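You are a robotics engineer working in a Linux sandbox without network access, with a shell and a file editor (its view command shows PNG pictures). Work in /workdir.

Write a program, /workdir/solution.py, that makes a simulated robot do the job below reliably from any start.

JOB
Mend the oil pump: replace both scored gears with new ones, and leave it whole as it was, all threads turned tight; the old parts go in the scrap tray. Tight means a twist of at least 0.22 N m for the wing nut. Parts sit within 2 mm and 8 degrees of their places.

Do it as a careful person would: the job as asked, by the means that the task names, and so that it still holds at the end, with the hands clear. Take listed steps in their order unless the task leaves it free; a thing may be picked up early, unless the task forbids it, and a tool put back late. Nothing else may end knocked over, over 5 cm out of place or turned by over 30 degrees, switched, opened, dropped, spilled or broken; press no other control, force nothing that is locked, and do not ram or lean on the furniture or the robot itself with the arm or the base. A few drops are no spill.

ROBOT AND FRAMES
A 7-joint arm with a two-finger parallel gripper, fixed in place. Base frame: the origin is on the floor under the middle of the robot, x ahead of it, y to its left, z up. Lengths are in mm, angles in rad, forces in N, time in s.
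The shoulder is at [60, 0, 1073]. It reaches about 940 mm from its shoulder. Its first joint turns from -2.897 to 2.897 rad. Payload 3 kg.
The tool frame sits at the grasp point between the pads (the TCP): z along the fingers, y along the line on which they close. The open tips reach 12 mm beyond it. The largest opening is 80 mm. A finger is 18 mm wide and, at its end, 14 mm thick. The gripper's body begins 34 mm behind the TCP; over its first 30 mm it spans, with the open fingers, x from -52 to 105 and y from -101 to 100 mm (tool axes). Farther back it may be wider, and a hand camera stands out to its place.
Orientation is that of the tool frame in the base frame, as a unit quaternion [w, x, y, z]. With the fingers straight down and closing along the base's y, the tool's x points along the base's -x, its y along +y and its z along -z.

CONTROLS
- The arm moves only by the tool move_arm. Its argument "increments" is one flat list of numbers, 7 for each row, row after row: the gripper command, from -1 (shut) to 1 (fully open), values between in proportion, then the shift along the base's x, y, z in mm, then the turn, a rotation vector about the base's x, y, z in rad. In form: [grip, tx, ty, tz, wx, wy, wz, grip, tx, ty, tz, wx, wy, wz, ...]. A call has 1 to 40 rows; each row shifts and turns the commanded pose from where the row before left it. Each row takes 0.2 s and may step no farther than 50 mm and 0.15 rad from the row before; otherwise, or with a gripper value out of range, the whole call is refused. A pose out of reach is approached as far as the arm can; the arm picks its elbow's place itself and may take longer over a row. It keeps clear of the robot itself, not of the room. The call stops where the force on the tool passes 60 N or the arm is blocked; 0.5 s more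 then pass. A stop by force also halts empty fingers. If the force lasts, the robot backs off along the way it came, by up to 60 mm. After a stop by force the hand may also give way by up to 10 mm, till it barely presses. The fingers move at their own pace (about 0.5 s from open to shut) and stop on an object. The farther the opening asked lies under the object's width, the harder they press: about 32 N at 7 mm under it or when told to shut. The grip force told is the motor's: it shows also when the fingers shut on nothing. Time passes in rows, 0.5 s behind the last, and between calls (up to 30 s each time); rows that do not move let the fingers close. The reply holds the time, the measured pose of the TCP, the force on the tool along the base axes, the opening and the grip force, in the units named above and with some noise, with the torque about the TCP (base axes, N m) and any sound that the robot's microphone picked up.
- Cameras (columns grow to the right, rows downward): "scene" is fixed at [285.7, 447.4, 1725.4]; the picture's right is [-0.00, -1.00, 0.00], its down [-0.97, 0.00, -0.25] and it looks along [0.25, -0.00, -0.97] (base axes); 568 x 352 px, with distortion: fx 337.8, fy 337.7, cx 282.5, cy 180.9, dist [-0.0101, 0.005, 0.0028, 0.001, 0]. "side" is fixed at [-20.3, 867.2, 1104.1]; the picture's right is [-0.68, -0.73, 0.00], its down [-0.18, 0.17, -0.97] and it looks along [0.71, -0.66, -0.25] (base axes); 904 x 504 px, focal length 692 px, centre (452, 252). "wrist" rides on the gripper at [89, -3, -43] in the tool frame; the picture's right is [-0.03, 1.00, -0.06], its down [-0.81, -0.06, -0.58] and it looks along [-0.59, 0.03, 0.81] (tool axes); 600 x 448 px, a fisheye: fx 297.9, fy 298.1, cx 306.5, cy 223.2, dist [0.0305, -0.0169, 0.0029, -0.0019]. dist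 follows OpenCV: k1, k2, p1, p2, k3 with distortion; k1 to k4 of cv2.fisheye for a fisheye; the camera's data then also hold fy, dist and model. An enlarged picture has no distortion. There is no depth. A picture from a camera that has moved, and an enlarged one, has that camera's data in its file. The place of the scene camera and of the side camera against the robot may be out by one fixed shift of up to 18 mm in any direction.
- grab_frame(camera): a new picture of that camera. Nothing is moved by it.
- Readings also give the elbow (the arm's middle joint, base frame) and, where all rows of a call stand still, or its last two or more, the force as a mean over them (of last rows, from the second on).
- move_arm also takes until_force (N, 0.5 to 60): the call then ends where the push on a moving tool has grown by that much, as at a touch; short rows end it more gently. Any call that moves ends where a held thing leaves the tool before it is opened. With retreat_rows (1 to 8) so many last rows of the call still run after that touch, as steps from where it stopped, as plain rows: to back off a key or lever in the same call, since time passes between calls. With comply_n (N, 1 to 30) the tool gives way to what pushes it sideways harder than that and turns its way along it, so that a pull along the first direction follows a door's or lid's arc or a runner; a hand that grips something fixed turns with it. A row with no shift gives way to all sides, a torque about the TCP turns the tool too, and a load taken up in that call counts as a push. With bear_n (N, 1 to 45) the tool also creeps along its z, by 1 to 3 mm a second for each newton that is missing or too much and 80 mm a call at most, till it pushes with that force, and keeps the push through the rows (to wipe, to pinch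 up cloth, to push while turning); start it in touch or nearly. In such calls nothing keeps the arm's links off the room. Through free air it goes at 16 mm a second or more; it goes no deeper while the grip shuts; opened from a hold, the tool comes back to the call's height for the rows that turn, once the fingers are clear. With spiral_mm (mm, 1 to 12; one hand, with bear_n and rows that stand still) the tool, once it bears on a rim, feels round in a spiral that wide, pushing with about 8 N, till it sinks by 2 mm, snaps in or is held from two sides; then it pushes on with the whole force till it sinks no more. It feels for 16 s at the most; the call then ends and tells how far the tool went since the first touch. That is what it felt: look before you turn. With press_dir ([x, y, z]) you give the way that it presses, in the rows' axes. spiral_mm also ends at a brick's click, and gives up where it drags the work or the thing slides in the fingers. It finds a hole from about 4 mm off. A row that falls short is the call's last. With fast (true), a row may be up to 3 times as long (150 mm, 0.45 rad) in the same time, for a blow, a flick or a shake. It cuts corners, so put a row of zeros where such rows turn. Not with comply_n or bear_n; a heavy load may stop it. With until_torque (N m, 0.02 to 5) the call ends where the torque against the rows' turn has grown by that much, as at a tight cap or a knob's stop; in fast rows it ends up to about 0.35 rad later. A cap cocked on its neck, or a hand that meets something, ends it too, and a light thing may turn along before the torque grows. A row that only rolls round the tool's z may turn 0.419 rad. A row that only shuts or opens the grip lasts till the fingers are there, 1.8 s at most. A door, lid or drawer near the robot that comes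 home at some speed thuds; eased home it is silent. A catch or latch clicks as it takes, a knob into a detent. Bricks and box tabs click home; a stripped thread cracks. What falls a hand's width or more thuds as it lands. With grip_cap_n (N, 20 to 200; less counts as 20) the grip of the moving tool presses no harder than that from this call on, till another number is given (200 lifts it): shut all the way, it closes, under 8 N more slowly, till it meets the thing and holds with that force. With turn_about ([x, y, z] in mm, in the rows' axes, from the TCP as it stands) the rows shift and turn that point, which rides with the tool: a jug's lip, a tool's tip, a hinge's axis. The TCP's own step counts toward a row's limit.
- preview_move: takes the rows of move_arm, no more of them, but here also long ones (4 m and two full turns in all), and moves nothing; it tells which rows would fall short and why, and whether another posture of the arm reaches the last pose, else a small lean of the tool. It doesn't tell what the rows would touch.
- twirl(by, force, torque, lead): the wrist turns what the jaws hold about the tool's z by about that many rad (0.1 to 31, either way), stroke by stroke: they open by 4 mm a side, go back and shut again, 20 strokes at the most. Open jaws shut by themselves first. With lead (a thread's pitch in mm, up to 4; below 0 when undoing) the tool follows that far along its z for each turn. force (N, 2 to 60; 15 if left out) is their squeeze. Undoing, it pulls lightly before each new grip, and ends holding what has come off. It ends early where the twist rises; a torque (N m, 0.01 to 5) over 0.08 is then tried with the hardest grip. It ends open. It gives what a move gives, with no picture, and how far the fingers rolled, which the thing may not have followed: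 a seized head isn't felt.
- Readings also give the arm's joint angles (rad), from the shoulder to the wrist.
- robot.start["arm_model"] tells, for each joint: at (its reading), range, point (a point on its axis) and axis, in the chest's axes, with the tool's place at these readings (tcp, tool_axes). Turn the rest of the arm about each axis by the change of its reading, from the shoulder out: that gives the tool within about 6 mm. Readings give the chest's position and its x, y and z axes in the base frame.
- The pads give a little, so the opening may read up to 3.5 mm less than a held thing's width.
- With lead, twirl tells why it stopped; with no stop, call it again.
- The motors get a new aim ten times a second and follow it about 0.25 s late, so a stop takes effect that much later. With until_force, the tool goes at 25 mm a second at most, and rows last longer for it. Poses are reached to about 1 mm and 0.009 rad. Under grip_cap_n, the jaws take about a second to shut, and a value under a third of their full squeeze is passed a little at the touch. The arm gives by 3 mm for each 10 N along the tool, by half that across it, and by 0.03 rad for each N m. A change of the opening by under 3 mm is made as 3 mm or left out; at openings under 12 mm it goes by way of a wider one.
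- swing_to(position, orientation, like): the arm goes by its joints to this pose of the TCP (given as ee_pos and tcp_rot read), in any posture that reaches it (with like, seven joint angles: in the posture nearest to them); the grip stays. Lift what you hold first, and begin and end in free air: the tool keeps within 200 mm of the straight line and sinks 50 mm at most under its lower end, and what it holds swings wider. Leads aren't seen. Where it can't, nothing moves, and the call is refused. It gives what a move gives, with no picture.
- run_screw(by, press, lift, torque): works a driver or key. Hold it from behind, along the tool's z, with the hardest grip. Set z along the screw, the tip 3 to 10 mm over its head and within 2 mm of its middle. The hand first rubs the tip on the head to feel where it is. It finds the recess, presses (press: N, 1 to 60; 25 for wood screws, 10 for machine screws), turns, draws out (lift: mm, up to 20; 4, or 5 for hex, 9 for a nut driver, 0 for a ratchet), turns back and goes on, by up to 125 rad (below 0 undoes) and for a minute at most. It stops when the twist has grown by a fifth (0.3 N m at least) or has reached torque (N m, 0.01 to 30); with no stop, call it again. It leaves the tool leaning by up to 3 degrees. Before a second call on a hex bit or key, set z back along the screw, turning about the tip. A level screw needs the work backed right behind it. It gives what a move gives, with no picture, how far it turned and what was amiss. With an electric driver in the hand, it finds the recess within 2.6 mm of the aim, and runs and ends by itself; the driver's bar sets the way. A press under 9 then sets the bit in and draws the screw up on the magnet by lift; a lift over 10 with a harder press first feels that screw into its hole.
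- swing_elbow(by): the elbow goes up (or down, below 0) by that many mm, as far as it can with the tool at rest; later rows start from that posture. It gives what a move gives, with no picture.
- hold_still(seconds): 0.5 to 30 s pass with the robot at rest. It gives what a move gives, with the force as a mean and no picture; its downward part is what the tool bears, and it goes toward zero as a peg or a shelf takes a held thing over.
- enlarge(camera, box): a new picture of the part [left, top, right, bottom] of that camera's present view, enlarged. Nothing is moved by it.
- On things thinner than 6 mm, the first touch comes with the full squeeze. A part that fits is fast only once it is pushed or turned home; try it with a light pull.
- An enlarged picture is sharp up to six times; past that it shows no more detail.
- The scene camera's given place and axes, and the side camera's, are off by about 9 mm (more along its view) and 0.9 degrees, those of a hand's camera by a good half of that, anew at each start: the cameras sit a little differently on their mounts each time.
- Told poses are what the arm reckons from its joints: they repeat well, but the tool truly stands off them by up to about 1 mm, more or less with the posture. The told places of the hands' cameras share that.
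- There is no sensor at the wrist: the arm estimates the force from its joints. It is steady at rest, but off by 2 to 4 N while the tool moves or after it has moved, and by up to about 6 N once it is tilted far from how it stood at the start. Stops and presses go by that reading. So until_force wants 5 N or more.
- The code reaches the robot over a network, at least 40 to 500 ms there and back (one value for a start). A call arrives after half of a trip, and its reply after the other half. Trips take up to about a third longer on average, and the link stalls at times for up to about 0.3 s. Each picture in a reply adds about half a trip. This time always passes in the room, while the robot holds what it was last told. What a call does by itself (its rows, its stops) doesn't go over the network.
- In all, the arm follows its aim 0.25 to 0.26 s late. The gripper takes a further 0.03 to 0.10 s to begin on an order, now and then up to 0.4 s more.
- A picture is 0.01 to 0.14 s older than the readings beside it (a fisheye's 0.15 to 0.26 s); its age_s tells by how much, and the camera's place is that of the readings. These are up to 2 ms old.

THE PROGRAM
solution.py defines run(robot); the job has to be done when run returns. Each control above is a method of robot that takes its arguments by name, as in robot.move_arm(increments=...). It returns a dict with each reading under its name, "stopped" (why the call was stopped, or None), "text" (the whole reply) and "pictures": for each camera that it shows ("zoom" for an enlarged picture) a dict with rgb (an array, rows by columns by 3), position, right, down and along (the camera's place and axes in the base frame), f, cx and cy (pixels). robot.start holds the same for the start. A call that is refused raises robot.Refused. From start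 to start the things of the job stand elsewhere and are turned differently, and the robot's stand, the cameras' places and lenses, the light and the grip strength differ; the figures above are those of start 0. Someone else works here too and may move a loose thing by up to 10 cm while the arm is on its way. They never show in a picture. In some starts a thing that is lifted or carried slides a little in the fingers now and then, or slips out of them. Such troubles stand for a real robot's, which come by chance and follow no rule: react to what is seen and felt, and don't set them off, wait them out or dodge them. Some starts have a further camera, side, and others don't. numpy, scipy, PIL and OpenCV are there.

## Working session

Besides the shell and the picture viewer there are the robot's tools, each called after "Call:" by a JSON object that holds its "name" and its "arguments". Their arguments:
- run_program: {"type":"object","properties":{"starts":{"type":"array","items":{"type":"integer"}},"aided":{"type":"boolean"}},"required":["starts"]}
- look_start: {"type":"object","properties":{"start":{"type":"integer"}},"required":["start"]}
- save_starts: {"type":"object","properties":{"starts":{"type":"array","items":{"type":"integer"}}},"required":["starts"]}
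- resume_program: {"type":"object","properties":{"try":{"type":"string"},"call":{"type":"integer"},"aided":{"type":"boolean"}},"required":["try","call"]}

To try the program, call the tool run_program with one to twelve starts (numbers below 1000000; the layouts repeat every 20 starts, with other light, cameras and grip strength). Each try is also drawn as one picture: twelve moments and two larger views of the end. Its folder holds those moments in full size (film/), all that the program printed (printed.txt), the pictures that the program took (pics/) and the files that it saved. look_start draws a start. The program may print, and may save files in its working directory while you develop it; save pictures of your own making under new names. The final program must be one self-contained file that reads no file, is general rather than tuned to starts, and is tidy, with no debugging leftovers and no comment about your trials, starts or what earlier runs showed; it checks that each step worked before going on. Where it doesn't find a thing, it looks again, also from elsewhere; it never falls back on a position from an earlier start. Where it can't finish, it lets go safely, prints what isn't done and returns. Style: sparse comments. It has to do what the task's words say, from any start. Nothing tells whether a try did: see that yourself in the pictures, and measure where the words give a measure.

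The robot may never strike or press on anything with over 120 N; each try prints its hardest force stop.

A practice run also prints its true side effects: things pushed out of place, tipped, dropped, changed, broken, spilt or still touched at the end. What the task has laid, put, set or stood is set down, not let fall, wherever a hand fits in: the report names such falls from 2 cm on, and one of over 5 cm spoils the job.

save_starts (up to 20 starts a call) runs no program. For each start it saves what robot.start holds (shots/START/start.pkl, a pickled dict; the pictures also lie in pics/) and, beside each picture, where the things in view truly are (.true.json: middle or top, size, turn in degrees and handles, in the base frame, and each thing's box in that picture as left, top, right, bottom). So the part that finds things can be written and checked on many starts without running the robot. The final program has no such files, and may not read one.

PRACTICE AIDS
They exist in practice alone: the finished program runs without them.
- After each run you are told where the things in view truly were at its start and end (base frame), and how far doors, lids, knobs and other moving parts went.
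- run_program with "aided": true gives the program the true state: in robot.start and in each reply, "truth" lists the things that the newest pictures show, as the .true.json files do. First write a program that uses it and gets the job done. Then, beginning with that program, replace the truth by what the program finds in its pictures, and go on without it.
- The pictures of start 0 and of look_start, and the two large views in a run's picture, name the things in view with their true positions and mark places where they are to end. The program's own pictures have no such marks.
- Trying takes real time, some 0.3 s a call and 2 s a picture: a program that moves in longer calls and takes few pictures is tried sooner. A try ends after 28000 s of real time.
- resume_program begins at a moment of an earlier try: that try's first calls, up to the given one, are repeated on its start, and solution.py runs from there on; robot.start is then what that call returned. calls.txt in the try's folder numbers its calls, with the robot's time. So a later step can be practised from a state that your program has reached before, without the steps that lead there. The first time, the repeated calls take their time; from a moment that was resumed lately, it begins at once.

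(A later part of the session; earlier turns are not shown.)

```bash
cd /workdir && cat src/p1_geometry.py src/p2_parts.py
```

```text
"""Mend the oil pump: swap both scored gears for the new ones and close it again."""
import copy
import itertools
from collections import namedtuple

import cv2
import numpy as np
from scipy.optimize import least_squares
from scipy.spatial.transform import Rotation

PI = np.pi
UP = np.array([0.0, 0.0, 1.0])
FINGERS_DOWN = np.diag([-1.0, 1.0, -1.0])


class Trouble(Exception):
    """A step that cannot be done."""


class Mishap(Trouble):
    """Something went otherwise than planned; the step can be tried again."""


# ---------------------------------------------------------------- frames

def turn(vector):
    return cv2.Rodrigues(np.array(vector, float))[0]


def rotvec(matrix):
    return Rotation.from_matrix(matrix).as_rotvec()


def pose(position=(0, 0, 0), rotation=None):
    out = np.eye(4)
    out[:3, 3] = position
    if rotation is not None:
        out[:3, :3] = turn(rotation) if np.ndim(rotation) == 1 else rotation
    return out


def spin(angle):
    return pose(rotation=angle * UP)


def tipped(angle):
    return pose(rotation=(0, angle, 0))


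def scaled(factor):
    return np.diag([factor, factor, factor, 1.0])


def raised(frame, height):
    return pose(height * UP) @ frame


def backed(tool, distance):
    return tool @ pose((0, 0, -distance))


def apply(frame, points):
    return np.asarray(points) @ frame[:3, :3].T + frame[:3, 3]


def unit(vectors):
    return vectors / (np.linalg.norm(vectors, axis=-1, keepdims=True) + 1e-12)


def wrap(angle, period=2 * PI):
    return (angle + period / 2) % period - period / 2


def heading(vector):
    return np.arctan2(vector[1], vector[0])


def level(angle):
    return np.array([np.cos(angle), np.sin(angle), 0.0])


def tilt_of(frame):
    return np.arccos(np.clip(frame[2, 2], -1, 1))


def swing(source, target):
    """The shortest turn from one direction to another, as a rotation vector."""
    axis = np.cross(source, target)
    return unit(axis) * np.arctan2(np.linalg.norm(axis), np.dot(source, target))


def apart(first, second):
    return np.hypot(first[0] - second[0], first[1] - second[1])


inv = np.linalg.inv


# ---------------------------------------------------------------- shapes

class Loft:
    """An outline swept along z; levels are (z, inset) pairs. A hole is cut out of the others."""

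    def __init__(self, outline, levels, frame=None, hole=False):
        self.outline = np.array(outline, float)
        self.levels = np.array(levels, float)
        self.frame = np.eye(4) if frame is None else frame
        self.hole = hole
        along = unit(np.roll(self.outline, -1, 0) - self.outline)
        out = np.c_[along[:, 1], -along[:, 0]]
        before = np.roll(out, 1, 0)
        self.bend = np.sum(out * before, 1)
        mitre = (out + before) / (1 + self.bend)[:, None]
        self.rings = [apply(self.frame, np.c_[self.outline - inset * mitre, np.full(len(out), z)])
                      for z, inset in self.levels]

    def edges(self, step):
        """Rows of point, tangent, both face normals, and whether the edge is a crease."""
        axis = np.tile(self.frame[:3, 2], (len(self.outline), 1))
        walls = [unit(np.cross(np.roll(low, -1, 0) - low, high - low)) * (-1 if self.hole else 1)
                 for low, high in zip(self.rings, self.rings[1:])]
        faces = [-axis] + walls + [axis]
        rows = []
        for ring, below, above in zip(self.rings, faces, faces[1:]):
            side = np.roll(ring, -1, 0) - ring
            ends = np.r_[0, np.cumsum(np.linalg.norm(side, axis=1))]
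            count = round(ends[-1] / step)
            at = (np.arange(count) + 0.41) * ends[-1] / count
            i = np.searchsorted(ends, at) - 1
            tangent = unit(side)[i]
            rows.append(np.c_[ring[i] + tangent * (at - ends[i])[:, None], tangent,
                              below[i], above[i], np.ones(count)])
        for low, high, wall in zip(self.rings, self.rings[1:], walls):
            count = 0 if self.hole else int(np.linalg.norm(high[0] - low[0]) / step + 0.3)
            for share in (np.arange(count) + 0.5) / max(count, 1):
                rows.append(np.c_[low + share * (high - low), unit(high - low), wall,
                                  np.roll(wall, 1, 0), self.bend < 0.77])
        return np.vstack(rows)

    def depth(self, points):
        """How far inside the loft the points lie."""
        local = apply(inv(self.frame), points)
        corner = self.outline.min(0) - 3
        size = np.ceil((self.outline.max(0) + 3 - corner) * 5).astype(int)
        mask = np.zeros(size[::-1], np.uint8)
        cv2.fillPoly(mask, [np.round((self.outline - corner) * 5).astype(np.int32)], 1)
        field = (distance_inside(mask) - distance_inside(1 - mask) - 1) / 5
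        cell = np.clip(np.round((local[:, :2] - corner) * 5).astype(int), 0, size - 1)
        z, inset = self.levels.T
        return np.minimum(field[cell[:, 1], cell[:, 0]] - np.interp(local[:, 2], z, inset),
                          np.minimum(local[:, 2] - z[0], z[-1] - local[:, 2]))


class Shape:
    """Edge samples of a part, with a voxel body that tells which of them are hidden."""

    def __init__(self, lofts, step, voxel):
        self.voxel = voxel
        self.corners = np.vstack([ring for loft in lofts if not loft.hole for ring in loft.rings])
        self.low, self.high = self.corners.min(0) - voxel, self.corners.max(0) + voxel
        self.middle = (self.low + self.high) / 2
        self.radius = np.linalg.norm(self.corners - self.middle, axis=1).max()
        self.body = np.zeros(((self.high - self.low) / voxel).astype(int) + 2, bool)
        for loft in lofts:
            span = (np.vstack(loft.rings) - self.low) / voxel
            box = tuple(slice(max(int(a) - 1, 0), min(int(b) + 2, n))
                        for a, b, n in zip(span.min(0), span.max(0), self.body.shape))
            cells = np.mgrid[box]
            depth = loft.depth(cells.reshape(3, -1).T * voxel + self.low).reshape(cells.shape[1:])
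            if loft.hole:
                self.body[box] &= depth < -0.8 * voxel
            else:
                self.body[box] |= depth > 0.7 * voxel
        rows = np.vstack([loft.edges(step) for loft in lofts])
        self.points, self.tangents, self.first, self.second = np.split(rows[:, :12], 4, axis=1)
        self.crease = rows[:, 12] > 0
        every = round(1.6 / voxel)
        inner = np.argwhere(self.body[::every, ::every, ::every]) * every * voxel + self.low
        self.bulk = np.vstack([self.points, inner])

    def resized(self, factor):
        other = copy.copy(self)
        for name in ("voxel", "corners", "low", "high", "middle", "radius", "points", "bulk"):
            setattr(other, name, getattr(self, name) * factor)
        return other

    def contains(self, points):
        cells = np.round((points - self.low) / self.voxel).astype(int)
        return self.body[tuple(np.clip(cells, 0, np.array(self.body.shape) - 1).T)].T

    def hides(self, points, eye):
        ray = eye - points
        length = np.linalg.norm(ray, axis=1)
        ray = ray / length[:, None] + 1e-9
        a, b = (self.low - points) / ray, (self.high - points) / ray
        enter = np.maximum(np.minimum(a, b).max(1), 0)
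        leave = np.minimum(np.maximum(a, b).min(1), length)
        hidden = leave > enter
        if hidden.any():
            enter, leave = enter[hidden], leave[hidden]
            share = np.linspace(0, 1, int((leave - enter).max() / self.voxel / 2) + 2, dtype=np.float32)
            start = (points[hidden] + ray[hidden] * enter[:, None] - self.low) / self.voxel + 0.5
            run = ray[hidden] * (leave - enter)[:, None] / self.voxel
            cells = start.T.astype(np.float32)[..., None] + run.T.astype(np.float32)[..., None] * share
            hidden[hidden] = self.body[tuple(cells.astype(np.int32))].any(1)
        return hidden

    def visible(self, eye):
        ray = eye - self.points
        a, b = np.sum(ray * self.first, 1) > 0, np.sum(ray * self.second, 1) > 0
        index = np.flatnonzero(np.where(self.crease, a | b, a != b))
        return index[~self.hides(self.points[index], eye)]


def distance_inside(mask):
    return cv2.distanceTransform(mask.astype(np.uint8), cv2.DIST_L2, cv2.DIST_MASK_PRECISE)


def arc(radius, centre=(0, 0), start=0, end=360, count=36):
    angles = np.radians(np.linspace(start, end, count, endpoint=end - start != 360))
    return np.c_[np.cos(angles), np.sin(angles)] * radius + centre


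def rounded(half_x, half_y, radius):
    signs = [(1, 1), (-1, 1), (-1, -1), (1, -1)]
    return np.vstack([arc(radius, (sx * (half_x - radius), sy * (half_y - radius)), 90 * i, 90 * i + 90, 7)
                      for i, (sx, sy) in enumerate(signs)])


def mirrored(half):
    return np.vstack([half, np.array(half)[::-1] * (-1, 1)])


# The parts at their nominal size, in mm. The pump's frame stands on the bench under its middle.

PLATE_HALF, PLATE_TOP = (82.6, 68.0), 10.2
FACE, STUD_TOP = 62.6, 86.1
STUDS = [(-48.5, -32.0), (48.5, -32.0), (0.0, 45.55)]
BORES = [(-17.68, 0.0), (17.68, 0.0)]
GEAR_FOOT, STUB, GEAR_FACE, GEAR_LENGTH, SHAFT_RADIUS, TIP_RADIUS = 27.3, 12.3, 34.8, 60.5, 5.71, 20.5
TOOTH = PI / 5
LID, BOSS_TOP, BOSS_HALF = 7.1, 24.75, (30.05, 11.67)
HUB_RADIUS, HUB_TOP, WING_SPAN = 7.8, 9.8, 31.0
PITCH = 1.25
FINGER_TIP = 12.0

FLANGE = mirrored(np.vstack([
    arc(7.9, (22.6, -38.3), 90, 56.5, 3), arc(11.6, STUDS[1], -123.5, 56.5, 15),
    arc(7.9, (54.35, -12.55), 236.5, 161, 6), arc(30.4, (18.17, 0), -15, 88, 16),
    arc(7.9, (19.5, 38.3), 258, 180, 6), arc(11.6, STUDS[2], 0, 84, 8)]))


def pump_shape():
    lofts = [Loft(rounded(*PLATE_HALF, 8.3), [(0, 0), (PLATE_TOP - 0.8, 0), (PLATE_TOP, 0.8)]),
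             Loft(FLANGE, [(PLATE_TOP, 0), (FACE, 0)])]
    lofts += [Loft(arc(6.56, bolt), [(PLATE_TOP, 0), (11.9, 0)])
              for bolt in itertools.product((-69.9, 69.9), (-55.3, 55.3))]
    lofts += [Loft(arc(3.76, stud, count=24), [(FACE, 0), (STUD_TOP - 2, 0), (STUD_TOP, 1.25)]) for stud in STUDS]
    lofts.append(Loft(mirrored(arc(22.2, BORES[1], -101.25, 101.25, 10)), [(39.5, 0.6), (FACE, 0)], hole=True))
    lofts += [Loft(arc(7.1, bore), [(38.5, 1), (39.5, 0)], hole=True) for bore in BORES]
    return Shape(lofts, 2.0, 1.0)


def cover_shape():
    lofts = [Loft(FLANGE, [(0, 0), (LID - 0.35, 0), (LID, 0.35)]),
             Loft(rounded(*BOSS_HALF, 11.66), [(LID, 0), (BOSS_TOP - 1.15, 0), (BOSS_TOP, 1.15)])]
    lofts += [Loft(arc(6.29, bore), [(0, 0), (BOSS_TOP, 0)], hole=True) for bore in BORES]
    lofts += [Loft(arc(4.28, stud), [(0, 0), (LID, 0)], hole=True) for stud in STUDS]
    return Shape(lofts, 1.5, 0.7)


def gear_shape():
    flank = np.array([(12.55, 1.9), (16, 2.45), (18.5, 1.9), (TIP_RADIUS, 0.63)])
    tooth = np.vstack([flank * (1, -1), flank[::-1]])
    teeth = np.vstack([tooth @ spin(i * TOOTH)[:2, :2].T for i in range(10)])
    return Shape([Loft(teeth, [(STUB, 0), (GEAR_FACE, 0)]),
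                  Loft(arc(SHAFT_RADIUS), [(0, 1.4), (1.85, 0), (STUB, 0)]),
                  Loft(arc(SHAFT_RADIUS), [(GEAR_FACE, 0), (GEAR_LENGTH - 1.85, 0), (GEAR_LENGTH, 1.4)])], 1.0, 0.5)


def nut_shape():
    wing = [(6, 2.85), (10.43, 4.2), (15.28, 12.4), (15.5, 17.4), (13.18, 19.9), (9.15, 19.35), (5.97, 10.7)]
    lofts = [Loft(arc(HUB_RADIUS), [(0, 0.85), (0.85, 0), (HUB_TOP - 0.8, 0), (HUB_TOP, 0.8)])]
    lofts += [Loft(wing, [(-1.3, 0), (1.3, 0)], spin(side) @ pose(rotation=(PI / 2, 0, 0))) for side in (0, PI)]
    return Shape(lofts + [Loft(arc(4.5), [(0, 0), (HUB_TOP, 0)], hole=True)], 0.7, 0.4)


def finger_shape():
    """The finger on the tool's +y side, a little too large, with its pad at y = 0."""
    profile = [(-0.5, 13.5), (-0.5, -10), (7, -10), (19, -36), (40, -36), (16, -6), (16, 13.5)]
    return Shape([Loft(profile, [(-10.5, 0), (10.5, 0)], pose(rotation=np.roll(np.eye(3), 1, 0)))], 4.0, 0.7)



def block(low, high, step):
    axes = [np.linspace(a, b, int((b - a) / step) + 2) for a, b in zip(low, high)]
    points = np.stack(np.meshgrid(*axes), -1).reshape(-1, 3)
    return points[np.any((points == low) | (points == high), axis=1)]


HAND = np.vstack([block((-23, -105, -115), (23, 105, -34), 9), block((-54, -19, -88), (-28, 19, -46), 9),
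                  block((76, -22, -88), (104, 22, -50), 9), block((-60, -60, -270), (60, 60, -125), 25)])
FINGER = np.vstack([block((-9, 0, -8), (9, 14, FINGER_TIP), 4), block((-10, 12, -36), (10, 27, -18), 6)])
PAD_SPOTS = [(0, 0), (0, 4), (0, 7), (0, 9), (3, 4), (-3, 4), (5, 7), (-5, 7), (6.5, 9), (-6.5, 9)]
OFF_PAD_SPOTS = [(0, 14), (0, 21), (12, 9), (-12, 9), (17, 9), (-17, 9)]

Grasp = namedtuple("Grasp", "frame width opening cost")
Kind = namedtuple("Kind", "shape period seat_period rests leanings grasps cell")


def grasp_family(height, spots, turns, pitches, width, cost):
    """Tool poses that bring a point of the part's axis to these spots of the pads; pitch adds to the cost."""
    return [Grasp(pose(height * UP, angle * UP) @ tipped(pitch) @ pose(rotation=FINGERS_DOWN) @ pose((-x, 0, -z)),
                  width, width + 11, cost + 3 * abs(pitch) + 0.05 * apart((x, z), spots[0]))
            for angle in np.radians(turns) for x, z in spots
            for pitch in np.radians(sorted({sign * p for p in pitches for sign in (-1, 1)}))]


def resting(shape, frame):
    """The frame moved so that the shape's middle is over the origin and its lowest point at height 0."""
    return pose(-np.r_[apply(frame, shape.middle)[:2], apply(frame, shape.corners)[:, 2].min()]) @ frame


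def rest_poses(shape, attitudes):
    return [resting(shape, tipped(tilt) @ spin(phase)) for tilt, phase in np.radians(attitudes)]


def gear_kind(size):
    shape, turns = gear_shape().resized(size), range(0, 360, 18)
    face, shaft = GEAR_FACE * size, 2 * SHAFT_RADIUS * size
    grasps = (grasp_family(face + 14.5, PAD_SPOTS[:1], turns, [0], shaft, 0)
              + grasp_family(face + 17, PAD_SPOTS[:1], turns, [25, 40, 55, 70], shaft, 0)
              + grasp_family(24 * size, PAD_SPOTS[:2], turns, [60, 75, 90, 105, 120], 2 * TIP_RADIUS * size, 0.8))
    return Kind(shape, TOOTH, TOOTH, rest_poses(shape, [(0, 0), (41, 18), (90, 18), (119, 18)]), [], grasps, 1.2)


def cover_kind(size):
    shape, (length, boss) = cover_shape().resized(size), 2 * size * np.array(BOSS_HALF)
    grasps = (grasp_family(LID * size + 14.5, PAD_SPOTS[:1], [0, 180], [0], boss, 0)
              + grasp_family(LID * size + 17, PAD_SPOTS[:1], [0, 180], [25], boss, 0)
              + grasp_family(LID * size + 15, PAD_SPOTS[:1], [90, 270], [0], length, 2))
    return Kind(shape, 2 * PI, 2 * PI, rest_poses(shape, [(0, 0)]), [], grasps, 2.0)


def nut_kind(size):
    shape, hub, span = nut_shape().resized(size), 2 * HUB_RADIUS * size - 1, WING_SPAN * size
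    grasps = (grasp_family(15, PAD_SPOTS[:1], [0, 180], [0], hub, 0)
              + grasp_family(15, PAD_SPOTS[:1], [-28, 28, 152, 208], [0], hub, 0.6)
              + grasp_family(14.5 * size, PAD_SPOTS, [90, 270], range(0, 140, 15), span, 1.2)
              + grasp_family(11.5 * size, PAD_SPOTS, [90, 270], range(75, 140, 15), span, 1.4)
              + grasp_family(14.5 * size, PAD_SPOTS, [66, 114, 246, 294], range(45, 125, 15), span, 1.5))
    rests = rest_poses(shape, [(0, 0), (90, 90), (90, 66), (90, 114), (121, 90)])
    leanings = rest_poses(shape, [*itertools.product((15, 30), (66, 90, 114)), (97, 90)])
    return Kind(shape, PI, PI / 6, rests, leanings, grasps, 0.8)


class Part:
    def __init__(self, name, kind, place, seat, brown=None):
        self.name, self.kind, self.shape = name, kind, kind.shape
        self.pose, self.seat, self.brown = place, seat, brown

    @property
    def middle(self):
        return apply(self.pose, self.shape.middle)

    def twins(self, frame):
        """All the poses that look the same as this one."""
        return [frame @ spin(angle) for angle in np.arange(0, 2 * PI - 0.01, self.kind.period)]

    def rough_grasps(self):
        """Ways to just get hold of it, or of a bit that sticks out, for places where no proper grasp fits."""
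        grasps, centre = [], inv(self.pose) @ pose(self.middle)
        for spots, cost in ((PAD_SPOTS, 9), (OFF_PAD_SPOTS, 11)):
            for grasp in grasp_family(0, spots, range(0, 360, 15), range(0, 60, 11), 0, cost):
                frame = centre @ grasp.frame
                x, y, z = apply(inv(frame), self.shape.points).T
                between_fingers = y[(np.abs(x) < 11) & (z < FINGER_TIP + 1.5)]
                on_pads = y[(np.abs(x) < 8.5) & (np.abs(z) < FINGER_TIP - 1)]
                if len(on_pads) > 30 and np.ptp(between_fingers) < min(np.ptp(on_pads) + 2, 68):
                    width, aside = np.ptp(on_pads), (on_pads.min() + on_pads.max()) / 2
                    grasps.append(Grasp(frame @ pose((0, aside, 0)), width, width + 9, grasp.cost + 0.05 * width))
        return grasps

    def over_seat(self):
        """Its height over its seat, or infinity if it is not in line with it."""
        if apart(self.pose[:3, 3], self.seat[:3, 3]) > 2.5 or tilt_of(self.pose) > 0.14:
            return np.inf
        return self.pose[2, 3] - self.seat[2, 3]
```

```bash
cd /workdir && cat src/p3_vision.py src/p4_arm.py
```

```text
# ---------------------------------------------------------------- pictures

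class View:
    """A pinhole picture. Its frame is the camera's told pose; tool is the pose of the hand."""

    def __init__(self, picture, tool=None, opening=None):
        self.rgb = np.ascontiguousarray(picture["rgb"], np.uint8)
        axes = np.array([picture["right"], picture["down"], picture["along"]], float).T
        self.frame = pose(picture["position"], rotvec(axes))
        self.f = float(picture["f"])
        self.centre = np.array([picture["cx"], picture["cy"]], float) - 0.5
        self.size = np.array(self.rgb.shape[1::-1])
        self.tool, self.opening = tool, opening
        self.slopes = {}

    def pixels(self, points):
        """Pixels of points given in the camera's frame."""
        return points[..., :2] / np.maximum(points[..., 2:], 1e-3) * self.f + self.centre

    def project(self, points):
        return self.pixels(apply(inv(self.frame), points))

    def inside(self, pixels, margin=0):
        return np.all((pixels >= margin) & (pixels <= self.size - 1 - margin), axis=-1)

    def rays(self, pixels):
        flat = (np.asarray(pixels, float) - self.centre) / self.f
        return np.concatenate([flat, np.ones_like(flat[..., :1])], -1) @ self.frame[:3, :3].T

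    def on_level(self, pixels, height):
        rays = self.rays(pixels)
        return self.frame[:3, 3] + rays * (height - self.frame[2, 3]) / rays[..., 2:]

    def edges_of(self, shape, index, to_camera, screens):
        """Of these edge samples, the ones in plain view: index, place in the camera, pixel, and run per mm."""
        points = apply(to_camera, shape.points[index])
        keep = self.inside(self.pixels(points), 4)
        for other, frame in screens:
            back = inv(frame)
            keep[keep] = ~other.hides(apply(back, points[keep]), back[:3, 3])
        index, points = index[keep], points[keep]
        pixels = self.pixels(points)
        ahead = self.pixels(points + shape.tangents[index] @ to_camera[:3, :3].T * 0.1)
        return index, points, pixels, (ahead - pixels) / 0.1

    def slope(self, blur):
        if blur not in self.slopes:
            self.slopes[blur] = colour_slopes(self.rgb, blur)
        return self.slopes[blur]

    def profiles(self, pixels, normals, reach, blur):
        """Edge strength, in units of the picture's grain, along each normal."""
        gx, gy = self.slope(blur)
        offsets = np.arange(-reach, reach + 1)
        line = pixels[:, None] + normals[:, None] * offsets[:, None]
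        aside = (normals[:, ::-1] * (-1.5 * blur, 1.5 * blur))[:, None]
        maps = [(line + side * aside).astype(np.float32) for side in (-1, 0, 1)]
        sx, sy = (sum(cv2.remap(g, m, None, cv2.INTER_CUBIC) for m in maps) / 3 for g in (gx, gy))
        nx, ny = normals.T[:, :, None, None]
        across = np.linalg.norm(sx * nx + sy * ny, axis=2)
        return across, np.linalg.norm(sy * nx - sx * ny, axis=2)

    def nearest_edges(self, pixels, normals, spread):
        """Offset along each normal to the likeliest edge, and that edge's quality from 0 to 1."""
        reach = int(2 * spread.max()) + 2
        across, along = self.profiles(pixels, normals, reach, 1.1 if np.median(spread) < 5 else 2.0)
        left, mid, right = across[:, :-2], across[:, 1:-1], across[:, 2:]
        offsets = np.arange(1 - reach, reach) + (right - left) / np.maximum(2 * (2 * mid - left - right), 1e-6)
        clean = np.maximum(mid - 2 * along[:, 1:-1], 0) * ((mid > left) & (mid >= right))
        nearness = np.exp(-0.5 * np.minimum(np.abs(offsets) / spread[:, None], 6) ** 2)
        best = np.arange(len(mid)), np.argmax(clean / (clean + 3) * nearness, axis=1)
        quality = clean[best] ** 2 / (clean[best] ** 2 + 1)
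        return np.where(quality > 0, offsets[best], 0), quality


def colour_slopes(rgb, blur):
    image = cv2.GaussianBlur(np.sqrt(rgb.astype(np.float32) + 12), (0, 0), blur)
    gx, gy = cv2.Sobel(image, -1, 1, 0, scale=1 / 8), cv2.Sobel(image, -1, 0, 1, scale=1 / 8)
    grain = np.percentile(np.sqrt((gx[::3, ::3] ** 2 + gy[::3, ::3] ** 2).sum(2)), 35)
    floor = max(2.2 * grain, 0.05 / blur)
    return gx / floor, gy / floor


class Sight:
    """The visible edges of one shape in one view, each matched to an edge of the picture."""

    def __init__(self, view, shape, to_camera, screens, spread):
        index, points, pixels, run = view.edges_of(shape, shape.visible(inv(to_camera)[:3, 3]), to_camera, screens)
        keep = np.linalg.norm(run, axis=1) > 0.3 * view.f / points[:, 2]
        self.view, self.points, self.targets = view, shape.points[index[keep]], pixels[keep]
        self.normals = unit(run[keep, ::-1] * (-1, 1))
        self.per_mm = view.f / points[keep, 2]
        self.quality = np.zeros(len(self.points))
        if keep.any():
            spread = np.clip(spread * self.per_mm, 0.8, 25)
            offsets, self.quality = view.nearest_edges(self.targets, self.normals, spread)
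            self.targets = self.targets + self.normals * offsets[:, None]

    def misses(self, to_camera):
        pixels = self.view.pixels(apply(to_camera, self.points))
        return np.sum((pixels - self.targets) * self.normals, axis=1) / self.per_mm

    def agreement(self, to_camera):
        slack = np.maximum(0.4, 1.2 / self.per_mm)
        return self.quality * np.exp(-0.5 * (self.misses(to_camera) / slack) ** 2)


def fit(pairs, frames_of, sigma, spreads, screens_of=lambda view: []):
    """Fits parameters so that the (view, shape) pairs lie on the pictures' edges.

    frames_of maps the parameters to each shape's pose in its camera; sigma is their prior
    deviation from zero. Returns the parameters and, for each pair, each edge's agreement.
    """
    sigma = np.array(sigma, float)
    x = np.zeros(len(sigma))
    for spread in spreads:
        frames = frames_of(x)
        sights = []
        for i, (view, shape) in enumerate(pairs):
            others = [(s, f) for j, ((v, s), f) in enumerate(zip(pairs, frames)) if v is view and j != i]
            sights.append(Sight(view, shape, frames[i], others + screens_of(view), spread))

        def misses(at):
            return np.concatenate([s.misses(f) for s, f in zip(sights, frames_of(at))])

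        quality = np.concatenate([s.quality for s in sights])
        miss = misses(x)
        jacobian = np.array([(misses(x + step * 1e-3) - miss) / 1e-3 for step in np.diag(sigma)]).T
        step = np.zeros(len(x))
        for width in (1.0, 0.7, 0.5):
            weight = quality / (1 + ((miss + jacobian @ step) / (width * spread)) ** 2) ** 2 / (2 * spread) ** 2
            weighted = jacobian.T * weight
            step = -np.linalg.solve(weighted @ jacobian + np.eye(len(x)), weighted @ miss + x / sigma)
        x = x + step * sigma
    return x, [s.agreement(f) for s, f in zip(sights, frames_of(x))]


def score_of(agreements):
    values = np.concatenate(agreements)
    return values.sum() / (max(len(values), 150) + 10)


def search(view, shape, guesses, reach, cell, screens=(), on_ground=False):
    """Slides each guessed pose over the picture by up to reach mm (across, down), in steps of cell mm.

    Returns the poses where they match best, the best first. They keep their distance or, on the
    ground, their height. The edges of the screens count for nothing.
    """
    back, eye = inv(view.frame), view.frame[:3, 3]
    shrink = min(1.0, apply(back @ guesses[0], shape.middle)[2] / view.f / cell)
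    size = np.maximum(np.round(view.size * shrink).astype(int), 8)
    shrink = size / view.size

    def marks(thing, to_camera, covers, most):
        """The direction (one of twelve), row and column of a shape's visible edges."""
        index = thing.visible(inv(to_camera)[:3, 3])
        _, _, pixels, run = view.edges_of(thing, index[::len(index) // most + 1], to_camera, covers)
        cols, rows = ((pixels + 0.5) * shrink).astype(int).T
        return np.round(np.arctan2(run[:, 0], -run[:, 1]) * 12 / PI).astype(int) % 12, rows, cols

    explained = np.zeros((12, size[1], size[0]), np.uint8)
    for i, (thing, frame) in enumerate(screens):
        explained[marks(thing, frame, screens[:i] + screens[i + 1:], 10000)] = 1
    gx, gy = colour_slopes(cv2.resize(view.rgb, tuple(size.tolist()), interpolation=cv2.INTER_AREA), 0.7)
    wide, high = span = (np.broadcast_to(reach, 2) / cell).astype(int) + 1
    maps = []
    for way in range(12):
        c, s = np.float32(np.cos(way * PI / 12)), np.float32(np.sin(way * PI / 12))
        clean = np.linalg.norm(gx * c + gy * s, axis=2) - 1.5 * np.linalg.norm(gy * c - gx * s, axis=2)
        clean[cv2.dilate(explained[[way - 1, way, way - 11]].max(0), np.ones((3, 3), np.uint8)) > 0] = 0
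        clean = np.maximum(clean, 0) ** 2
        response = cv2.GaussianBlur(clean / (clean + 2), (0, 0), 0.8)
        response -= 0.6 * cv2.GaussianBlur(response, (0, 0), 4)
        maps.append(np.pad(response, [(high, high), (wide, wide)]))
    found = []
    for guess in guesses:
        ways, rows, cols = marks(shape, back @ guess, () if on_ground else screens, 260)
        total = np.zeros((2 * high + 1, 2 * wide + 1), np.float32)
        for way, row, col in zip(ways.tolist(), rows.tolist(), cols.tolist()):
            total += maps[way][row:row + 2 * high + 1, col:col + 2 * wide + 1]
        _, best, _, where = cv2.minMaxLoc(total)
        middle = apply(guess, shape.middle)
        pixel = view.project(middle) + (np.array(where) - span) / shrink
        target = (view.on_level(pixel, middle[2]) if on_ground
                  else eye + unit(view.rays(pixel)) * np.linalg.norm(middle - eye))
        found.append((best / (len(ways) + 20), pose(target - middle) @ guess))
    return [guess for _, guess in sorted(found, key=lambda item: -item[0])]

# ---------------------------------------------------------------- the arm

SHOULDER = np.array([60.0, 0.0, 1073.0])
EASY_ROLL = 0.6
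ROLL_RANGE = (-1.85, 3.4)
ELBOW_UP = (-0.2, 0.0, 2.25, 0.0, 1.1, 0.0)


def hand_pose(position, yaw, lean=(0, 0, 0)):
    """The tool's pose with the fingers down, turned by yaw and then leant by a rotation vector."""
    return pose(position, turn(lean) @ turn(yaw * UP) @ FINGERS_DOWN)


def bearing(position):
    return heading(position[:2] - SHOULDER[:2])


def yaw_and_lean(tool):
    """The inverse of hand_pose, with the yaw unwrapped to the range of the last joint."""
    lean = swing(-UP, tool[:3, 2])
    yaw = heading((turn(-lean) @ tool[:3, :3] @ FINGERS_DOWN)[:, 0])
    middle = bearing(tool[:3, 3]) + np.mean(ROLL_RANGE)
    return middle + wrap(yaw - middle), lean


def roll_of(tool):
    return yaw_and_lean(tool)[0] - bearing(tool[:3, 3])


def stretch(tool):
    """The distance from the shoulder to the wrist, as a share of the most it can be."""
    arm = apply(inv(tool), SHOULDER) + (0, 0, 207)
    return np.hypot(np.hypot(arm[0], arm[1]) - 88, arm[2]) / 719


def between(start, end, pace):
    """Poses from start to end in steps that the arm accepts: round the shoulder, never through the wrist's stop."""
    first, last = (np.r_[(apart(tool[:3, 3], SHOULDER), bearing(tool[:3, 3]), tool[2, 3], *yaw_and_lean(tool))]
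                   for tool in (start, end))
    out, around, up, yaw, *lean = last - first
    length, tip = np.linalg.norm([out, around * max(first[0], last[0]), up]), np.linalg.norm(lean)
    count = int(max(length / pace, (abs(yaw) + tip) / (0.4 if length < 3 and tip < 1e-4 else 0.14))) + 1
    return [hand_pose((*(SHOULDER + out * level(around))[:2], up), yaw, lean)
            for out, around, up, yaw, *lean in np.linspace(first, last, count + 1)[1:]]


class Arm:
    def __init__(self, robot):
        self.robot = robot
        self.read(robot.start)
        self.aim = self.tool.copy()
        self.opening = self.width
        self.lens = robot.start["pictures"].get("wrist") or self.picture("wrist")
        self.mount = inv(self.tool) @ View(self.lens).frame
        self.mount_error = np.eye(4)
        self.finger = finger_shape()

    def read(self, reply):
        w, x, y, z = reply["tcp_rot"]
        self.tool = pose(reply["ee_pos"], Rotation.from_quat([x, y, z, w]).as_matrix())
        self.width = float(reply["width"])
        self.joints = reply["joint angles"]
        self.twist = float(reply["wrist_torque"][2])

    def row(self, shift=(0, 0, 0), rotation=(0, 0, 0)):
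        return [float(v) for v in (np.clip(self.opening / 40 - 1, -1, 1), *shift, *rotation)]

    def rows_between(self, start, end, pace):
        steps = [start] + between(start, end, pace)
        return [self.row(b[:3, 3] - a[:3, 3], rotvec(b[:3, :3] @ a[:3, :3].T)) for a, b in zip(steps, steps[1:])]

    def send(self, rows, **options):
        """Runs the rows and tells whether all of them were done."""
        for first in range(0, len(rows), 40):
            batch = rows[first:first + 40]
            reply = self.robot.move_arm(increments=sum(batch, []), **options)
            self.read(reply)
            if reply["stopped"] or "out of reach" in reply["text"]:
                way = unit(np.sum(batch, 0)[1:4])
                if "on the row's line" in reply["text"]:
                    self.aim = pose(way * (way @ (self.tool - self.aim)[:3, 3])) @ self.aim
                else:
                    self.aim = self.tool.copy()
                return False
            for row in batch:
                self.aim = pose(self.aim[:3, 3] + row[1:4], turn(row[4:]) @ self.aim[:3, :3])
        return True

    def move(self, target, pace=35, rest=0, **options):
        return self.send(self.rows_between(self.aim, target, pace) + [self.row()] * rest, **options)

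    def shift(self, vector, **options):
        return self.move(pose(vector) @ self.aim, **options)

    def settle(self, target, within=0.3):
        """Goes to a pose in free air and takes out what the joints' friction leaves over."""
        return self.move(target, pace=12) and self.correct(target, within)

    def correct(self, target, within):
        for _ in range(6):
            miss = target[:3, 3] - self.tool[:3, 3]
            skew = rotvec(target[:3, :3] @ self.tool[:3, :3].T)
            if np.linalg.norm(miss) > 10 or np.linalg.norm(skew) > 0.1:
                self.aim = self.tool.copy()
                return False
            if np.hypot(*miss[:2]) < within and abs(miss[2]) < 2 * within and np.linalg.norm(skew) < 0.025 * within:
                break
            if not self.send([self.row(0.65 * miss, 0.65 * skew)]):
                return False
            self.aim = target.copy()
        return True

    def grip(self, opening):
        self.opening = opening
        self.send([self.row()] * 2)
        return self.width

    def raise_elbow(self):
        """Keeps the arm in the posture that the hand camera is calibrated in."""
        if abs(self.joints[2]) > 0.4:
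            self.read(self.robot.swing_elbow(by=300))
            self.aim = self.tool.copy()
        if abs(self.joints[2]) > 1.2:
            self.shift((SHOULDER[2] + 30 - self.aim[2, 3]) * UP)
            ahead = bearing(self.aim[:3, 3])
            home = hand_pose(SHOULDER + 480 * level(ahead) + 30 * UP, ahead)
            orientation = np.roll(Rotation.from_matrix(home[:3, :3]).as_quat(), 1)
            self.read(self.robot.swing_to(position=home[:3, 3].tolist(), orientation=orientation.tolist(),
                                          like=[float(ahead), *ELBOW_UP]))
            self.aim = self.tool.copy()

    def reaches(self, *targets):
        rows, last = [], self.aim
        for target in targets:
            steps = between(last, target, 50)
            for step in steps[:-1][5::6] + [target]:
                rows.append(self.row(step[:3, 3] - last[:3, 3], rotvec(step[:3, :3] @ last[:3, :3].T)))
                last = step
        try:
            return "would fall short" not in self.robot.preview_move(increments=sum(rows, []))
        except self.robot.Refused:
            return False

    def picture(self, camera):
        return self.robot.grab_frame(camera=camera)["pictures"][camera]

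    def camera(self, tool=None):
        return (self.tool if tool is None else tool) @ self.mount_error @ self.mount

    def fisheye(self, points, tool=None):
        """Where the hand camera shows these points."""
        seen = apply(inv(self.camera(tool)), points)
        radius = np.hypot(seen[..., 0], seen[..., 1]) + 1e-9
        angle = np.minimum(np.arctan2(radius, seen[..., 2]), 1.4)
        bent = angle * np.polyval([*self.lens["dist"][3::-1], 1], angle ** 2)
        lens = self.lens
        return seen[..., :2] * (bent / radius)[..., None] * (lens["f"], lens["fy"]) + (lens["cx"], lens["cy"])

    def look(self, point, radius):
        """An enlarged picture of what lies within radius of the point."""
        half = self.lens["f"] * np.arctan(radius / np.linalg.norm(point - self.camera()[:3, 3]))
        view = View(enlarged(self.robot, "wrist", self.lens, self.fisheye(point), max(half, 48)),
                    self.tool, self.width)
        view.told = view.frame
        view.frame = self.tool @ self.mount_error @ inv(self.tool) @ view.told
        return view

    def fingers(self, view):
        """The fingers as screens in a view."""
        if view.tool is None:
            return []
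        hand = inv(view.frame) @ view.tool
        return [(self.finger, hand @ spin(side) @ pose((0, view.opening / 2, 0))) for side in (0, PI)]

    def viewpoint(self, point, distance, yaw, lean=(0, 0, 0), slant=0.6):
        """The tool's pose from which the point is seen at that distance, slant rad off the fingers' way."""
        tool = hand_pose((0, 0, 0), yaw, lean)
        sight = tool[:3, :3] @ (-np.sin(slant), 0, np.cos(slant))
        return pose(point - self.camera(tool)[:3, 3] - distance * sight) @ tool


def enlarged(robot, camera, picture, pixel, half):
    size = np.array(picture["rgb"].shape[1::-1])
    half = int(min(half, size.min() / 2))
    col, row = np.clip(pixel, half, size - half).astype(int).tolist()
    return robot.enlarge(camera=camera, box=[col - half, row - half, col + half, row + half])["pictures"]["zoom"]
```

```bash
cd /workdir && cat src/p5_survey.py src/p6_bench.py
```

```text
# ---------------------------------------------------------------- finding the pump

def hue_mask(rgb, low, high, saturation):
    hsv = cv2.cvtColor(cv2.GaussianBlur(rgb, (0, 0), 1).astype(np.float32) / 255, cv2.COLOR_RGB2HSV)
    return ((hsv[..., 0] - low) % 360 < high - low) & (hsv[..., 1] > saturation) & (hsv[..., 2] > 0.08)


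def disc(radius):
    return cv2.getStructuringElement(cv2.MORPH_ELLIPSE, (2 * int(radius) + 1,) * 2)


def hulls(mask, least_area):
    """The convex outlines of a mask's patches, the largest first."""
    mask = cv2.morphologyEx(mask.astype(np.uint8), cv2.MORPH_OPEN, disc(1))
    contours = cv2.findContours(mask, cv2.RETR_EXTERNAL, cv2.CHAIN_APPROX_SIMPLE)[0]
    found = [cv2.convexHull(c)[:, 0] for c in contours]
    return sorted((h for h in found if cv2.contourArea(h) > least_area), key=cv2.contourArea, reverse=True)


def filled(outline, shape):
    return cv2.fillConvexPoly(np.zeros(shape[:2], np.uint8), np.round(outline).astype(np.int32), 1)


def plate_guesses(view):
    """Rough poses of yellow plates in a view, first those with the most blue bench around them."""
    bench = hue_mask(view.rgb, 165, 275, 0.15)
    found = []
    for hull in hulls(hue_mask(view.rgb, 22, 70, 0.33), (40 * view.f / 1000) ** 2)[:8]:
        inner = cv2.dilate(filled(hull, view.rgb.shape), disc(2))
        rim = cv2.dilate(inner, disc(4)) > inner
        flat = view.on_level(hull, view.frame[2, 3] - 1000)
        centre, sides, angle = cv2.minAreaRect(flat[:, :2].astype(np.float32))
        share = 2 * np.sqrt(np.prod(PLATE_HALF) / np.prod(sides))
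        if 0.65 < min(sides) / max(sides) and bench[rim].mean() > 0.3 and share < 2:
            position = view.frame[:3, 3] + share * (np.r_[centre, flat[0, 2]] - view.frame[:3, 3])
            found.append((bench[rim].mean(), pose(position - PLATE_TOP * UP, np.radians(angle) * UP)))
    return [guess for _, guess in sorted(found, key=lambda item: -item[0])]


def nudged(frame, x, pivot):
    """The frame shifted by x[:3] and turned by x[3:] about a point given in its own axes."""
    centre = apply(frame, pivot)
    return pose(centre + x[:3], x[3:6]) @ pose(-centre) @ frame


class Survey:
    """Finds the closed pump, and from it the parts' size and the true seat of the hand camera."""

    def __init__(self, arm):
        self.arm = arm
        self.shapes = [(pump_shape(), np.eye(4)), (cover_shape(), pose(FACE * UP))]

    def match(self, view, guess, turns, depths):
        """The pose of a pump of nominal size that explains the view, or None."""
        body, eye = self.shapes[0][0], view.frame[:3, 3]
        guesses = [pose((depth - 1) * (guess[:3, 3] - eye)) @ guess @ spin(angle)
                   for depth in depths for angle in turns]
        best = (0.45, None)
        for start in search(view, body, guesses, 50, 1.5)[:4]:
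            x, agreement = fit([(view, shape) for shape, _ in self.shapes],
                               lambda x: [inv(view.frame) @ nudged(start, x, body.middle) @ seat
                                          for _, seat in self.shapes],
                               [30, 30, 30, 0.02, 0.02, 0.1], [3, 3, 2, 2, 1.3, 0.9, 0.6], self.arm.fingers)
            if score_of(agreement) > best[0]:
                best = (score_of(agreement), nudged(start, x, body.middle))
            if best[0] > 0.58:
                break
        return best[1]

    def from_scene(self):
        picture = self.arm.picture("scene")
        wide = View(picture)
        for guess in plate_guesses(wide)[:3]:
            middle = guess[:3, 3] + 40 * UP
            half = 125 * wide.f / np.linalg.norm(middle - wide.frame[:3, 3])
            view = View(enlarged(self.arm.robot, "scene", picture, wide.project(middle), half))
            turns = np.add.outer(np.arange(4) * PI / 2, [-0.05, 0, 0.05]).ravel()
            found = self.match(view, guess, turns, [1, 0.96, 1.04, 1.08])
            if found is not None:
                return found
        return None

    def from_hand(self):
        view = self.arm.look(apply(self.arm.camera(), (0, -40, 400)), 360)
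        for guess in plate_guesses(view)[:3]:
            turns = np.add.outer(np.arange(4) * PI / 2, np.linspace(-0.18, 0.18, 7)).ravel()
            close = self.arm.look(guess[:3, 3] + 40 * UP, 130)
            found = self.match(close, guess, turns, np.linspace(0.85, 1.15, 7))
            if found is not None:
                return found
        return None

    def rough(self):
        """The pump's pose to a few centimetres; the arm steps aside if it is in the way."""
        arm = self.arm
        first = bearing(arm.tool[:3, 3])
        for side in (None, -0.7, 0.7, 0, -1.3, 1.3):
            if side is not None:
                angle = np.clip(first + side, -1.2, 1.6)
                arm.move(hand_pose(SHOULDER + 400 * level(angle) + 40 * UP, angle), rest=2)
            for attempt in (self.from_scene, self.from_hand):
                found = attempt()
                if found is not None:
                    return found
        raise Trouble("the pump was not found")

    def gather(self):
        """Views of the pump from all round, each with the pose that the pump has in it."""
        arm, guess = self.arm, self.rough()
        ahead = bearing(guess[:3, 3])
        out, across = level(ahead), level(ahead + PI / 2)
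        stations = [(370, 0, 0 * out), (215, 0, -0.45 * across), (205, -1.4, 0 * out), (205, 0, 0.35 * out),
                    (205, 0.5, -0.35 * out), (205, 1.5, 0 * out), (205, 2.7, -0.1 * across)]
        sightings = []
        arm.opening = 80
        for distance, roll, lean in stations:
            middle = guess[:3, 3] + 50 * UP
            arm.move(arm.viewpoint(middle, distance, ahead + roll, lean), rest=2)
            view = arm.look(middle, 100 if sightings else 140)
            depths = [1, 0.96, 1.04] if sightings else np.linspace(0.82, 1.18, 13)
            found = self.match(view, guess, [0, -0.04, 0.04], depths)
            if found is not None:
                sightings.append((view, found))
                guess = pose(np.mean([f[:3, 3] for _, f in sightings], 0), heading(found[:3, 0]) * UP)
            elif not sightings:
                raise Mishap("the hand camera does not see the pump")
        if len(sightings) < 5:
            raise Mishap("too few clear views of the pump")
        return guess, sightings

    def run(self):
        """Calibrates the hand camera; returns the pump's pose and the parts' size."""
        self.arm.mount_error = np.eye(4)
        guess, sightings = self.gather()
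        mount = self.arm.mount

        def unpack(x):
            error = pose(mount[:3, 3] + x[:3], x[3:6]) @ pose(-mount[:3, 3])
            return error, pose(x[6:9]) @ guess @ spin(x[9]), 1 + x[10]

        def in_camera(view, x):
            error, pump, size = unpack(x)
            return inv(view.tool @ error @ inv(view.tool) @ view.told) @ pump @ scaled(size)

        def mismatch(x):
            marks = np.array([(*stud, FACE) for stud in STUDS] + [(0, 0, 0)])
            gaps = [(apply(in_camera(v, x), marks) / (1 + x[10]) - apply(inv(v.frame) @ f, marks)) * (1, 1, 0.4)
                    for v, f in sightings]
            return np.r_[np.ravel(gaps), 0.3 * x / sigma]

        sigma = np.array([6, 6, 6, 0.01, 0.01, 0.01, 50, 50, 50, 0.1, 0.05])
        start = least_squares(mismatch, np.zeros(11), x_scale=sigma, loss="soft_l1", f_scale=0.5).x
        x, agreement = fit([(view, shape) for view, _ in sightings for shape, _ in self.shapes],
                           lambda x: [in_camera(view, start + x) @ seat
                                      for view, _ in sightings for _, seat in self.shapes],
                           sigma, [1.2, 0.8, 0.6, 0.45, 0.35], self.arm.fingers)
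        if score_of(agreement) < 0.42:
            raise Mishap("the views of the pump do not agree")
        self.arm.mount_error, pump, size = unpack(start + x)
        error = self.feel_height(pump, (FACE + BOSS_TOP) * size)
        self.arm.mount_error = pose((0, 0, -error)) @ self.arm.mount_error
        return raised(pump, error), size

    def feel_height(self, pump, top):
        """By how much the top of the cover stands higher than it was seen."""
        arm = self.arm
        touch = hand_pose(pump[:3, 3] + (top + FINGER_TIP) * UP, heading(pump[:3, 0]) + PI)
        arm.opening = 0
        arm.move(raised(touch, 50))
        errors = []
        for _ in range(2):
            arm.settle(raised(touch, 9), 0.7)
            arm.move(raised(touch, -10), pace=0.8, until_force=7)
            errors.append(arm.tool[2, 3] - touch[2, 3])
        dbg("height error", *errors)
        arm.move(raised(touch, 50))
        if abs(min(errors)) > 7:
            raise Mishap("the pump is not where it was seen")
        return min(errors)



# ---------------------------------------------------------------- the bench

CELL = 2.0
PLAN = np.stack(np.meshgrid(np.arange(-650, 650, CELL), np.arange(-340, 380, CELL), [0.0]), -1)[:, :, 0]
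TRAY_RIM, TRAY_FLOOR, TRAY_WALL = 36.0, 4.0, 7.0
CLUTTER_HEIGHT, LEAFLET_HEIGHT, LEAFLET_SLOPE = 20.0, 290.0, 1.9


def grown(plan, distance):
    return cv2.dilate(plan.astype(np.uint8 if plan.dtype == bool else np.float32), disc(distance / CELL))


def opened(mask, distance):
    return cv2.morphologyEx(mask.astype(np.uint8), cv2.MORPH_OPEN, disc(distance / CELL)) > 0


def peaks(merit, spacing, count):
    """The best cells of a plan that lie some way apart; cells of no merit are left out."""
    merit, found = merit.astype(np.float32), []
    while len(found) < count and merit.max() > 0:
        col, row = cv2.minMaxLoc(merit)[3]
        found.append((row, col))
        cv2.circle(merit, (col, row), int(spacing / CELL), 0, -1)
    return found


class Bench:
    """A plan of the bench in the pump's frame: where it is free, and how high the rest stands."""

    def __init__(self, arm, pump, size):
        self.arm, self.pump, self.level = arm, pump, pump[2, 3]
        self.housing = pump_shape().resized(size)
        self.world = apply(pump, PLAN)
        self.fixed = self.stamped(np.zeros(PLAN.shape[:2], np.float32), self.housing, pump)
        self.top = np.ones(PLAN.shape[:2], bool)
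        self.clutter = np.ones_like(self.top)
        self.leaflet = np.zeros_like(self.fixed)
        self.shunned = np.zeros_like(self.clutter)
        self.parts, self.snaps = [], []
        self.tray, self.tray_half = None, None

    def cells(self, points):
        index = np.round((apply(inv(self.pump), points)[..., :2] - PLAN[0, 0, :2]) / CELL).astype(int)
        return np.clip(index[..., 1], 0, PLAN.shape[0] - 1), np.clip(index[..., 0], 0, PLAN.shape[1] - 1)

    def distances(self, point):
        return np.linalg.norm((self.world - point)[..., :2], axis=-1)

    def stamped(self, heights, shape, frame):
        points = apply(frame, shape.bulk)
        np.maximum.at(heights, self.cells(points), (points[:, 2] - self.level).astype(np.float32))
        return heights

    def snap(self, held):
        """A picture of the hand camera, the pixels that a held part leaves free, and the tool's pose."""
        rgb = np.ascontiguousarray(self.arm.picture("wrist")["rgb"], np.uint8)
        free = np.pad(np.ones(np.subtract(rgb.shape[:2], 6), np.uint8), 3)
        if held:
            outline = cv2.convexHull(self.arm.fisheye(apply(held.pose, held.shape.corners)).astype(np.float32))
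            free[cv2.dilate(filled(outline, rgb.shape), disc(6)) > 0] = 0
        return rgb, free, self.arm.tool

    def flatten(self, snap, height):
        """A picture laid out on the plan at that height, and the cells that it covers."""
        rgb, free, tool = snap
        points = self.world + height * UP
        pixels = self.arm.fisheye(points, tool).astype(np.float32)
        covered = unit(apply(inv(self.arm.camera(tool)), points))[..., 2] > 0.5
        covered &= cv2.remap(free, pixels, None, cv2.INTER_NEAREST) > 0
        return cv2.remap(rgb, pixels, None, cv2.INTER_LINEAR, borderMode=cv2.BORDER_REPLICATE), covered

    def strangeness(self, height):
        """For each picture of the last scan, from 0 where the blue top shows to 1 where it does not."""
        layers = []
        for snap in self.snaps:
            rgb, covered = self.flatten(snap, height)
            colour = cv2.GaussianBlur(rgb.astype(np.float32), (0, 0), 0.8) + 4
            blue = np.log(colour[..., 2] / colour[..., 0])
            usual = np.median(blue[covered & (np.abs(PLAN[..., 1] + 60) < 150)])
            layers.append(np.where(covered, np.clip((usual - blue) / 0.4, 0, 1), 1).astype(np.float32))
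        return np.array(layers)

    def digest(self, snaps):
        self.snaps = snaps
        for snap in snaps:
            self.see_tray(snap)
        bare = self.strangeness(0).min(0) < 0.5
        for hull in hulls(opened(bare, 20), 0)[:1]:
            self.top = distance_inside(filled(hull, PLAN.shape)) * CELL > 4
        standing = opened(~bare & (grown(self.fixed, 4) == 0) & (self.depth_in_tray(self.world) < -25), 8)
        self.clutter &= standing & (grown(opened(standing, 20), 20) > 0)
        self.leaflet[:] = 0
        for hull in hulls(standing & self.top & (PLAN[..., 1] > 75), 3000):
            sides = np.roll(hull, -1, 0) - hull
            front = np.argmax(sides[:, 0])
            inward = unit(np.array([-sides[front, 1], sides[front, 0]]))
            behind = (PLAN[..., :2] - PLAN[hull[front, 1], hull[front, 0], :2]) @ inward
            wedge = np.clip(LEAFLET_SLOPE * (behind + 6), 0, LEAFLET_HEIGHT)
            self.leaflet[:] = np.maximum(self.leaflet, wedge * grown(filled(hull, PLAN.shape), 8))

    def see_tray(self, snap):
        (rim, covered), (foot, foot_covered) = self.flatten(snap, TRAY_RIM), self.flatten(snap, 0)
        patches = [hulls(hue_mask(rgb, -35, 20, 0.35) & mask & (self.fixed == 0), 100 * 100 / CELL ** 2)
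                   for rgb, mask in ((rim, covered), (foot, foot_covered))]
        if not all(patches):
            return False
        plan = filled(patches[0][0], PLAN.shape) & (filled(patches[1][0], PLAN.shape) | ~foot_covered)
        for hull in hulls(plan, 100 * 100 / CELL ** 2):
            centre, sides, angle = cv2.minAreaRect(hull.astype(np.float32) * CELL)
            if 110 < min(sides) and max(sides) < 210:
                self.tray = self.pump @ pose((*(PLAN[0, 0, :2] + centre), 0), np.radians(angle) * UP)
                self.tray_half = np.array(sides) / 2
                dbg("tray", self.tray[:3, 3], sides, np.degrees(heading(self.tray[:3, 0])))
                return True
        return False

    def depth_in_tray(self, points):
        if self.tray is None:
            return np.full(np.shape(points)[:-1], -np.inf)
        return (self.tray_half - np.abs(apply(inv(self.tray), points)[..., :2])).min(-1)

    def heights(self, without=None, clutter=True):
        heights = np.maximum(self.fixed, self.leaflet)
        if clutter:
            heights = np.maximum(heights, self.clutter * np.float32(CLUTTER_HEIGHT))
        depth = self.depth_in_tray(self.world)
        heights[depth > -2] = TRAY_RIM + 2
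        heights[depth > TRAY_WALL + 2] = TRAY_FLOOR
        for part in self.parts:
            if part is not without and part.pose is not None:
                self.stamped(heights, part.shape, part.pose)
        return grown(heights, CELL)

    def clearance(self, heights, tool, opening, load=()):
        finger = FINGER + (0, opening / 2, 0)
        points = apply(tool, np.vstack([HAND, finger, finger * (1, -1, 1), *load]))
        return (points[:, 2] - self.level - heights[self.cells(points)]).min() - 1.5

    def surface(self, part):
        """Points a centimetre apart, just over the bench and the things on it, where a part could lie."""
        heights = grown(self.heights(part, clutter=False), 4)
        usable = self.top & (self.leaflet < 40) & (self.distances(SHOULDER) < 950)
        return (self.world + (heights[..., None] + 8) * UP)[::5, ::5][usable[::5, ::5]]

    def avoid(self, point):
        self.shunned |= self.distances(point) < 15

    def free_spots(self, part, room, near):
        """Points on the bench with that much room round them, handy for the arm and near a point."""
        space = distance_inside((self.heights(part) == 0) & self.top & ~self.shunned) * CELL
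        cost = (self.distances(near) + 8 * np.maximum(room - space, 0)
                + 4 * np.maximum(np.abs(self.distances(SHOULDER) - 560) - 110, 0)
                + 4 * np.maximum(175 - np.linalg.norm(PLAN, axis=-1), 0))
        return [self.world[cell] for cell in peaks((5000 - cost) * (space > part.shape.radius + 5), 50, 8)]

    def tray_spots(self, part):
        depth = self.depth_in_tray(self.world)
        space = distance_inside((self.heights(part) <= TRAY_FLOOR) & (depth > 0)) * CELL
        merit = 500 + 4 * np.minimum(space, 42) - depth - 0.2 * np.linalg.norm(self.world - SHOULDER, axis=-1)
        return [self.world[cell] + TRAY_FLOOR * UP for cell in peaks(merit * (space > 26) * ~self.shunned, 12, 6)]

    def odd_spots(self, part):
        """Points where something small stands out from the bench, the plainest first."""
        radius = part.shape.radius
        layers = self.strangeness(min(radius / 2, 20))
        large = grown(opened(layers.min(0) > 0.5, min(0.55 * radius, 20)), 5) & grown(self.clutter, 16)
        known = self.stamped(np.zeros_like(self.fixed), self.housing, self.pump)
        for other in self.parts:
            if other is not part and other.pose is not None:
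                self.stamped(known, other.shape, other.pose)
        known = (grown(known, 10) > 0) | (self.leaflet > 0) | (self.depth_in_tray(self.world) > -5)
        open_top = self.top & ~known & (large == 0) & (self.distances(SHOULDER) < 1000)
        merit = np.min([cv2.GaussianBlur(np.maximum(layer - 0.2, 0) * open_top, (0, 0), 0.4 * radius / CELL)
                        for layer in layers], 0)
        return [self.world[cell] + 12 * UP for cell in peaks(merit * open_top - 0.01, 45, 6)]
```

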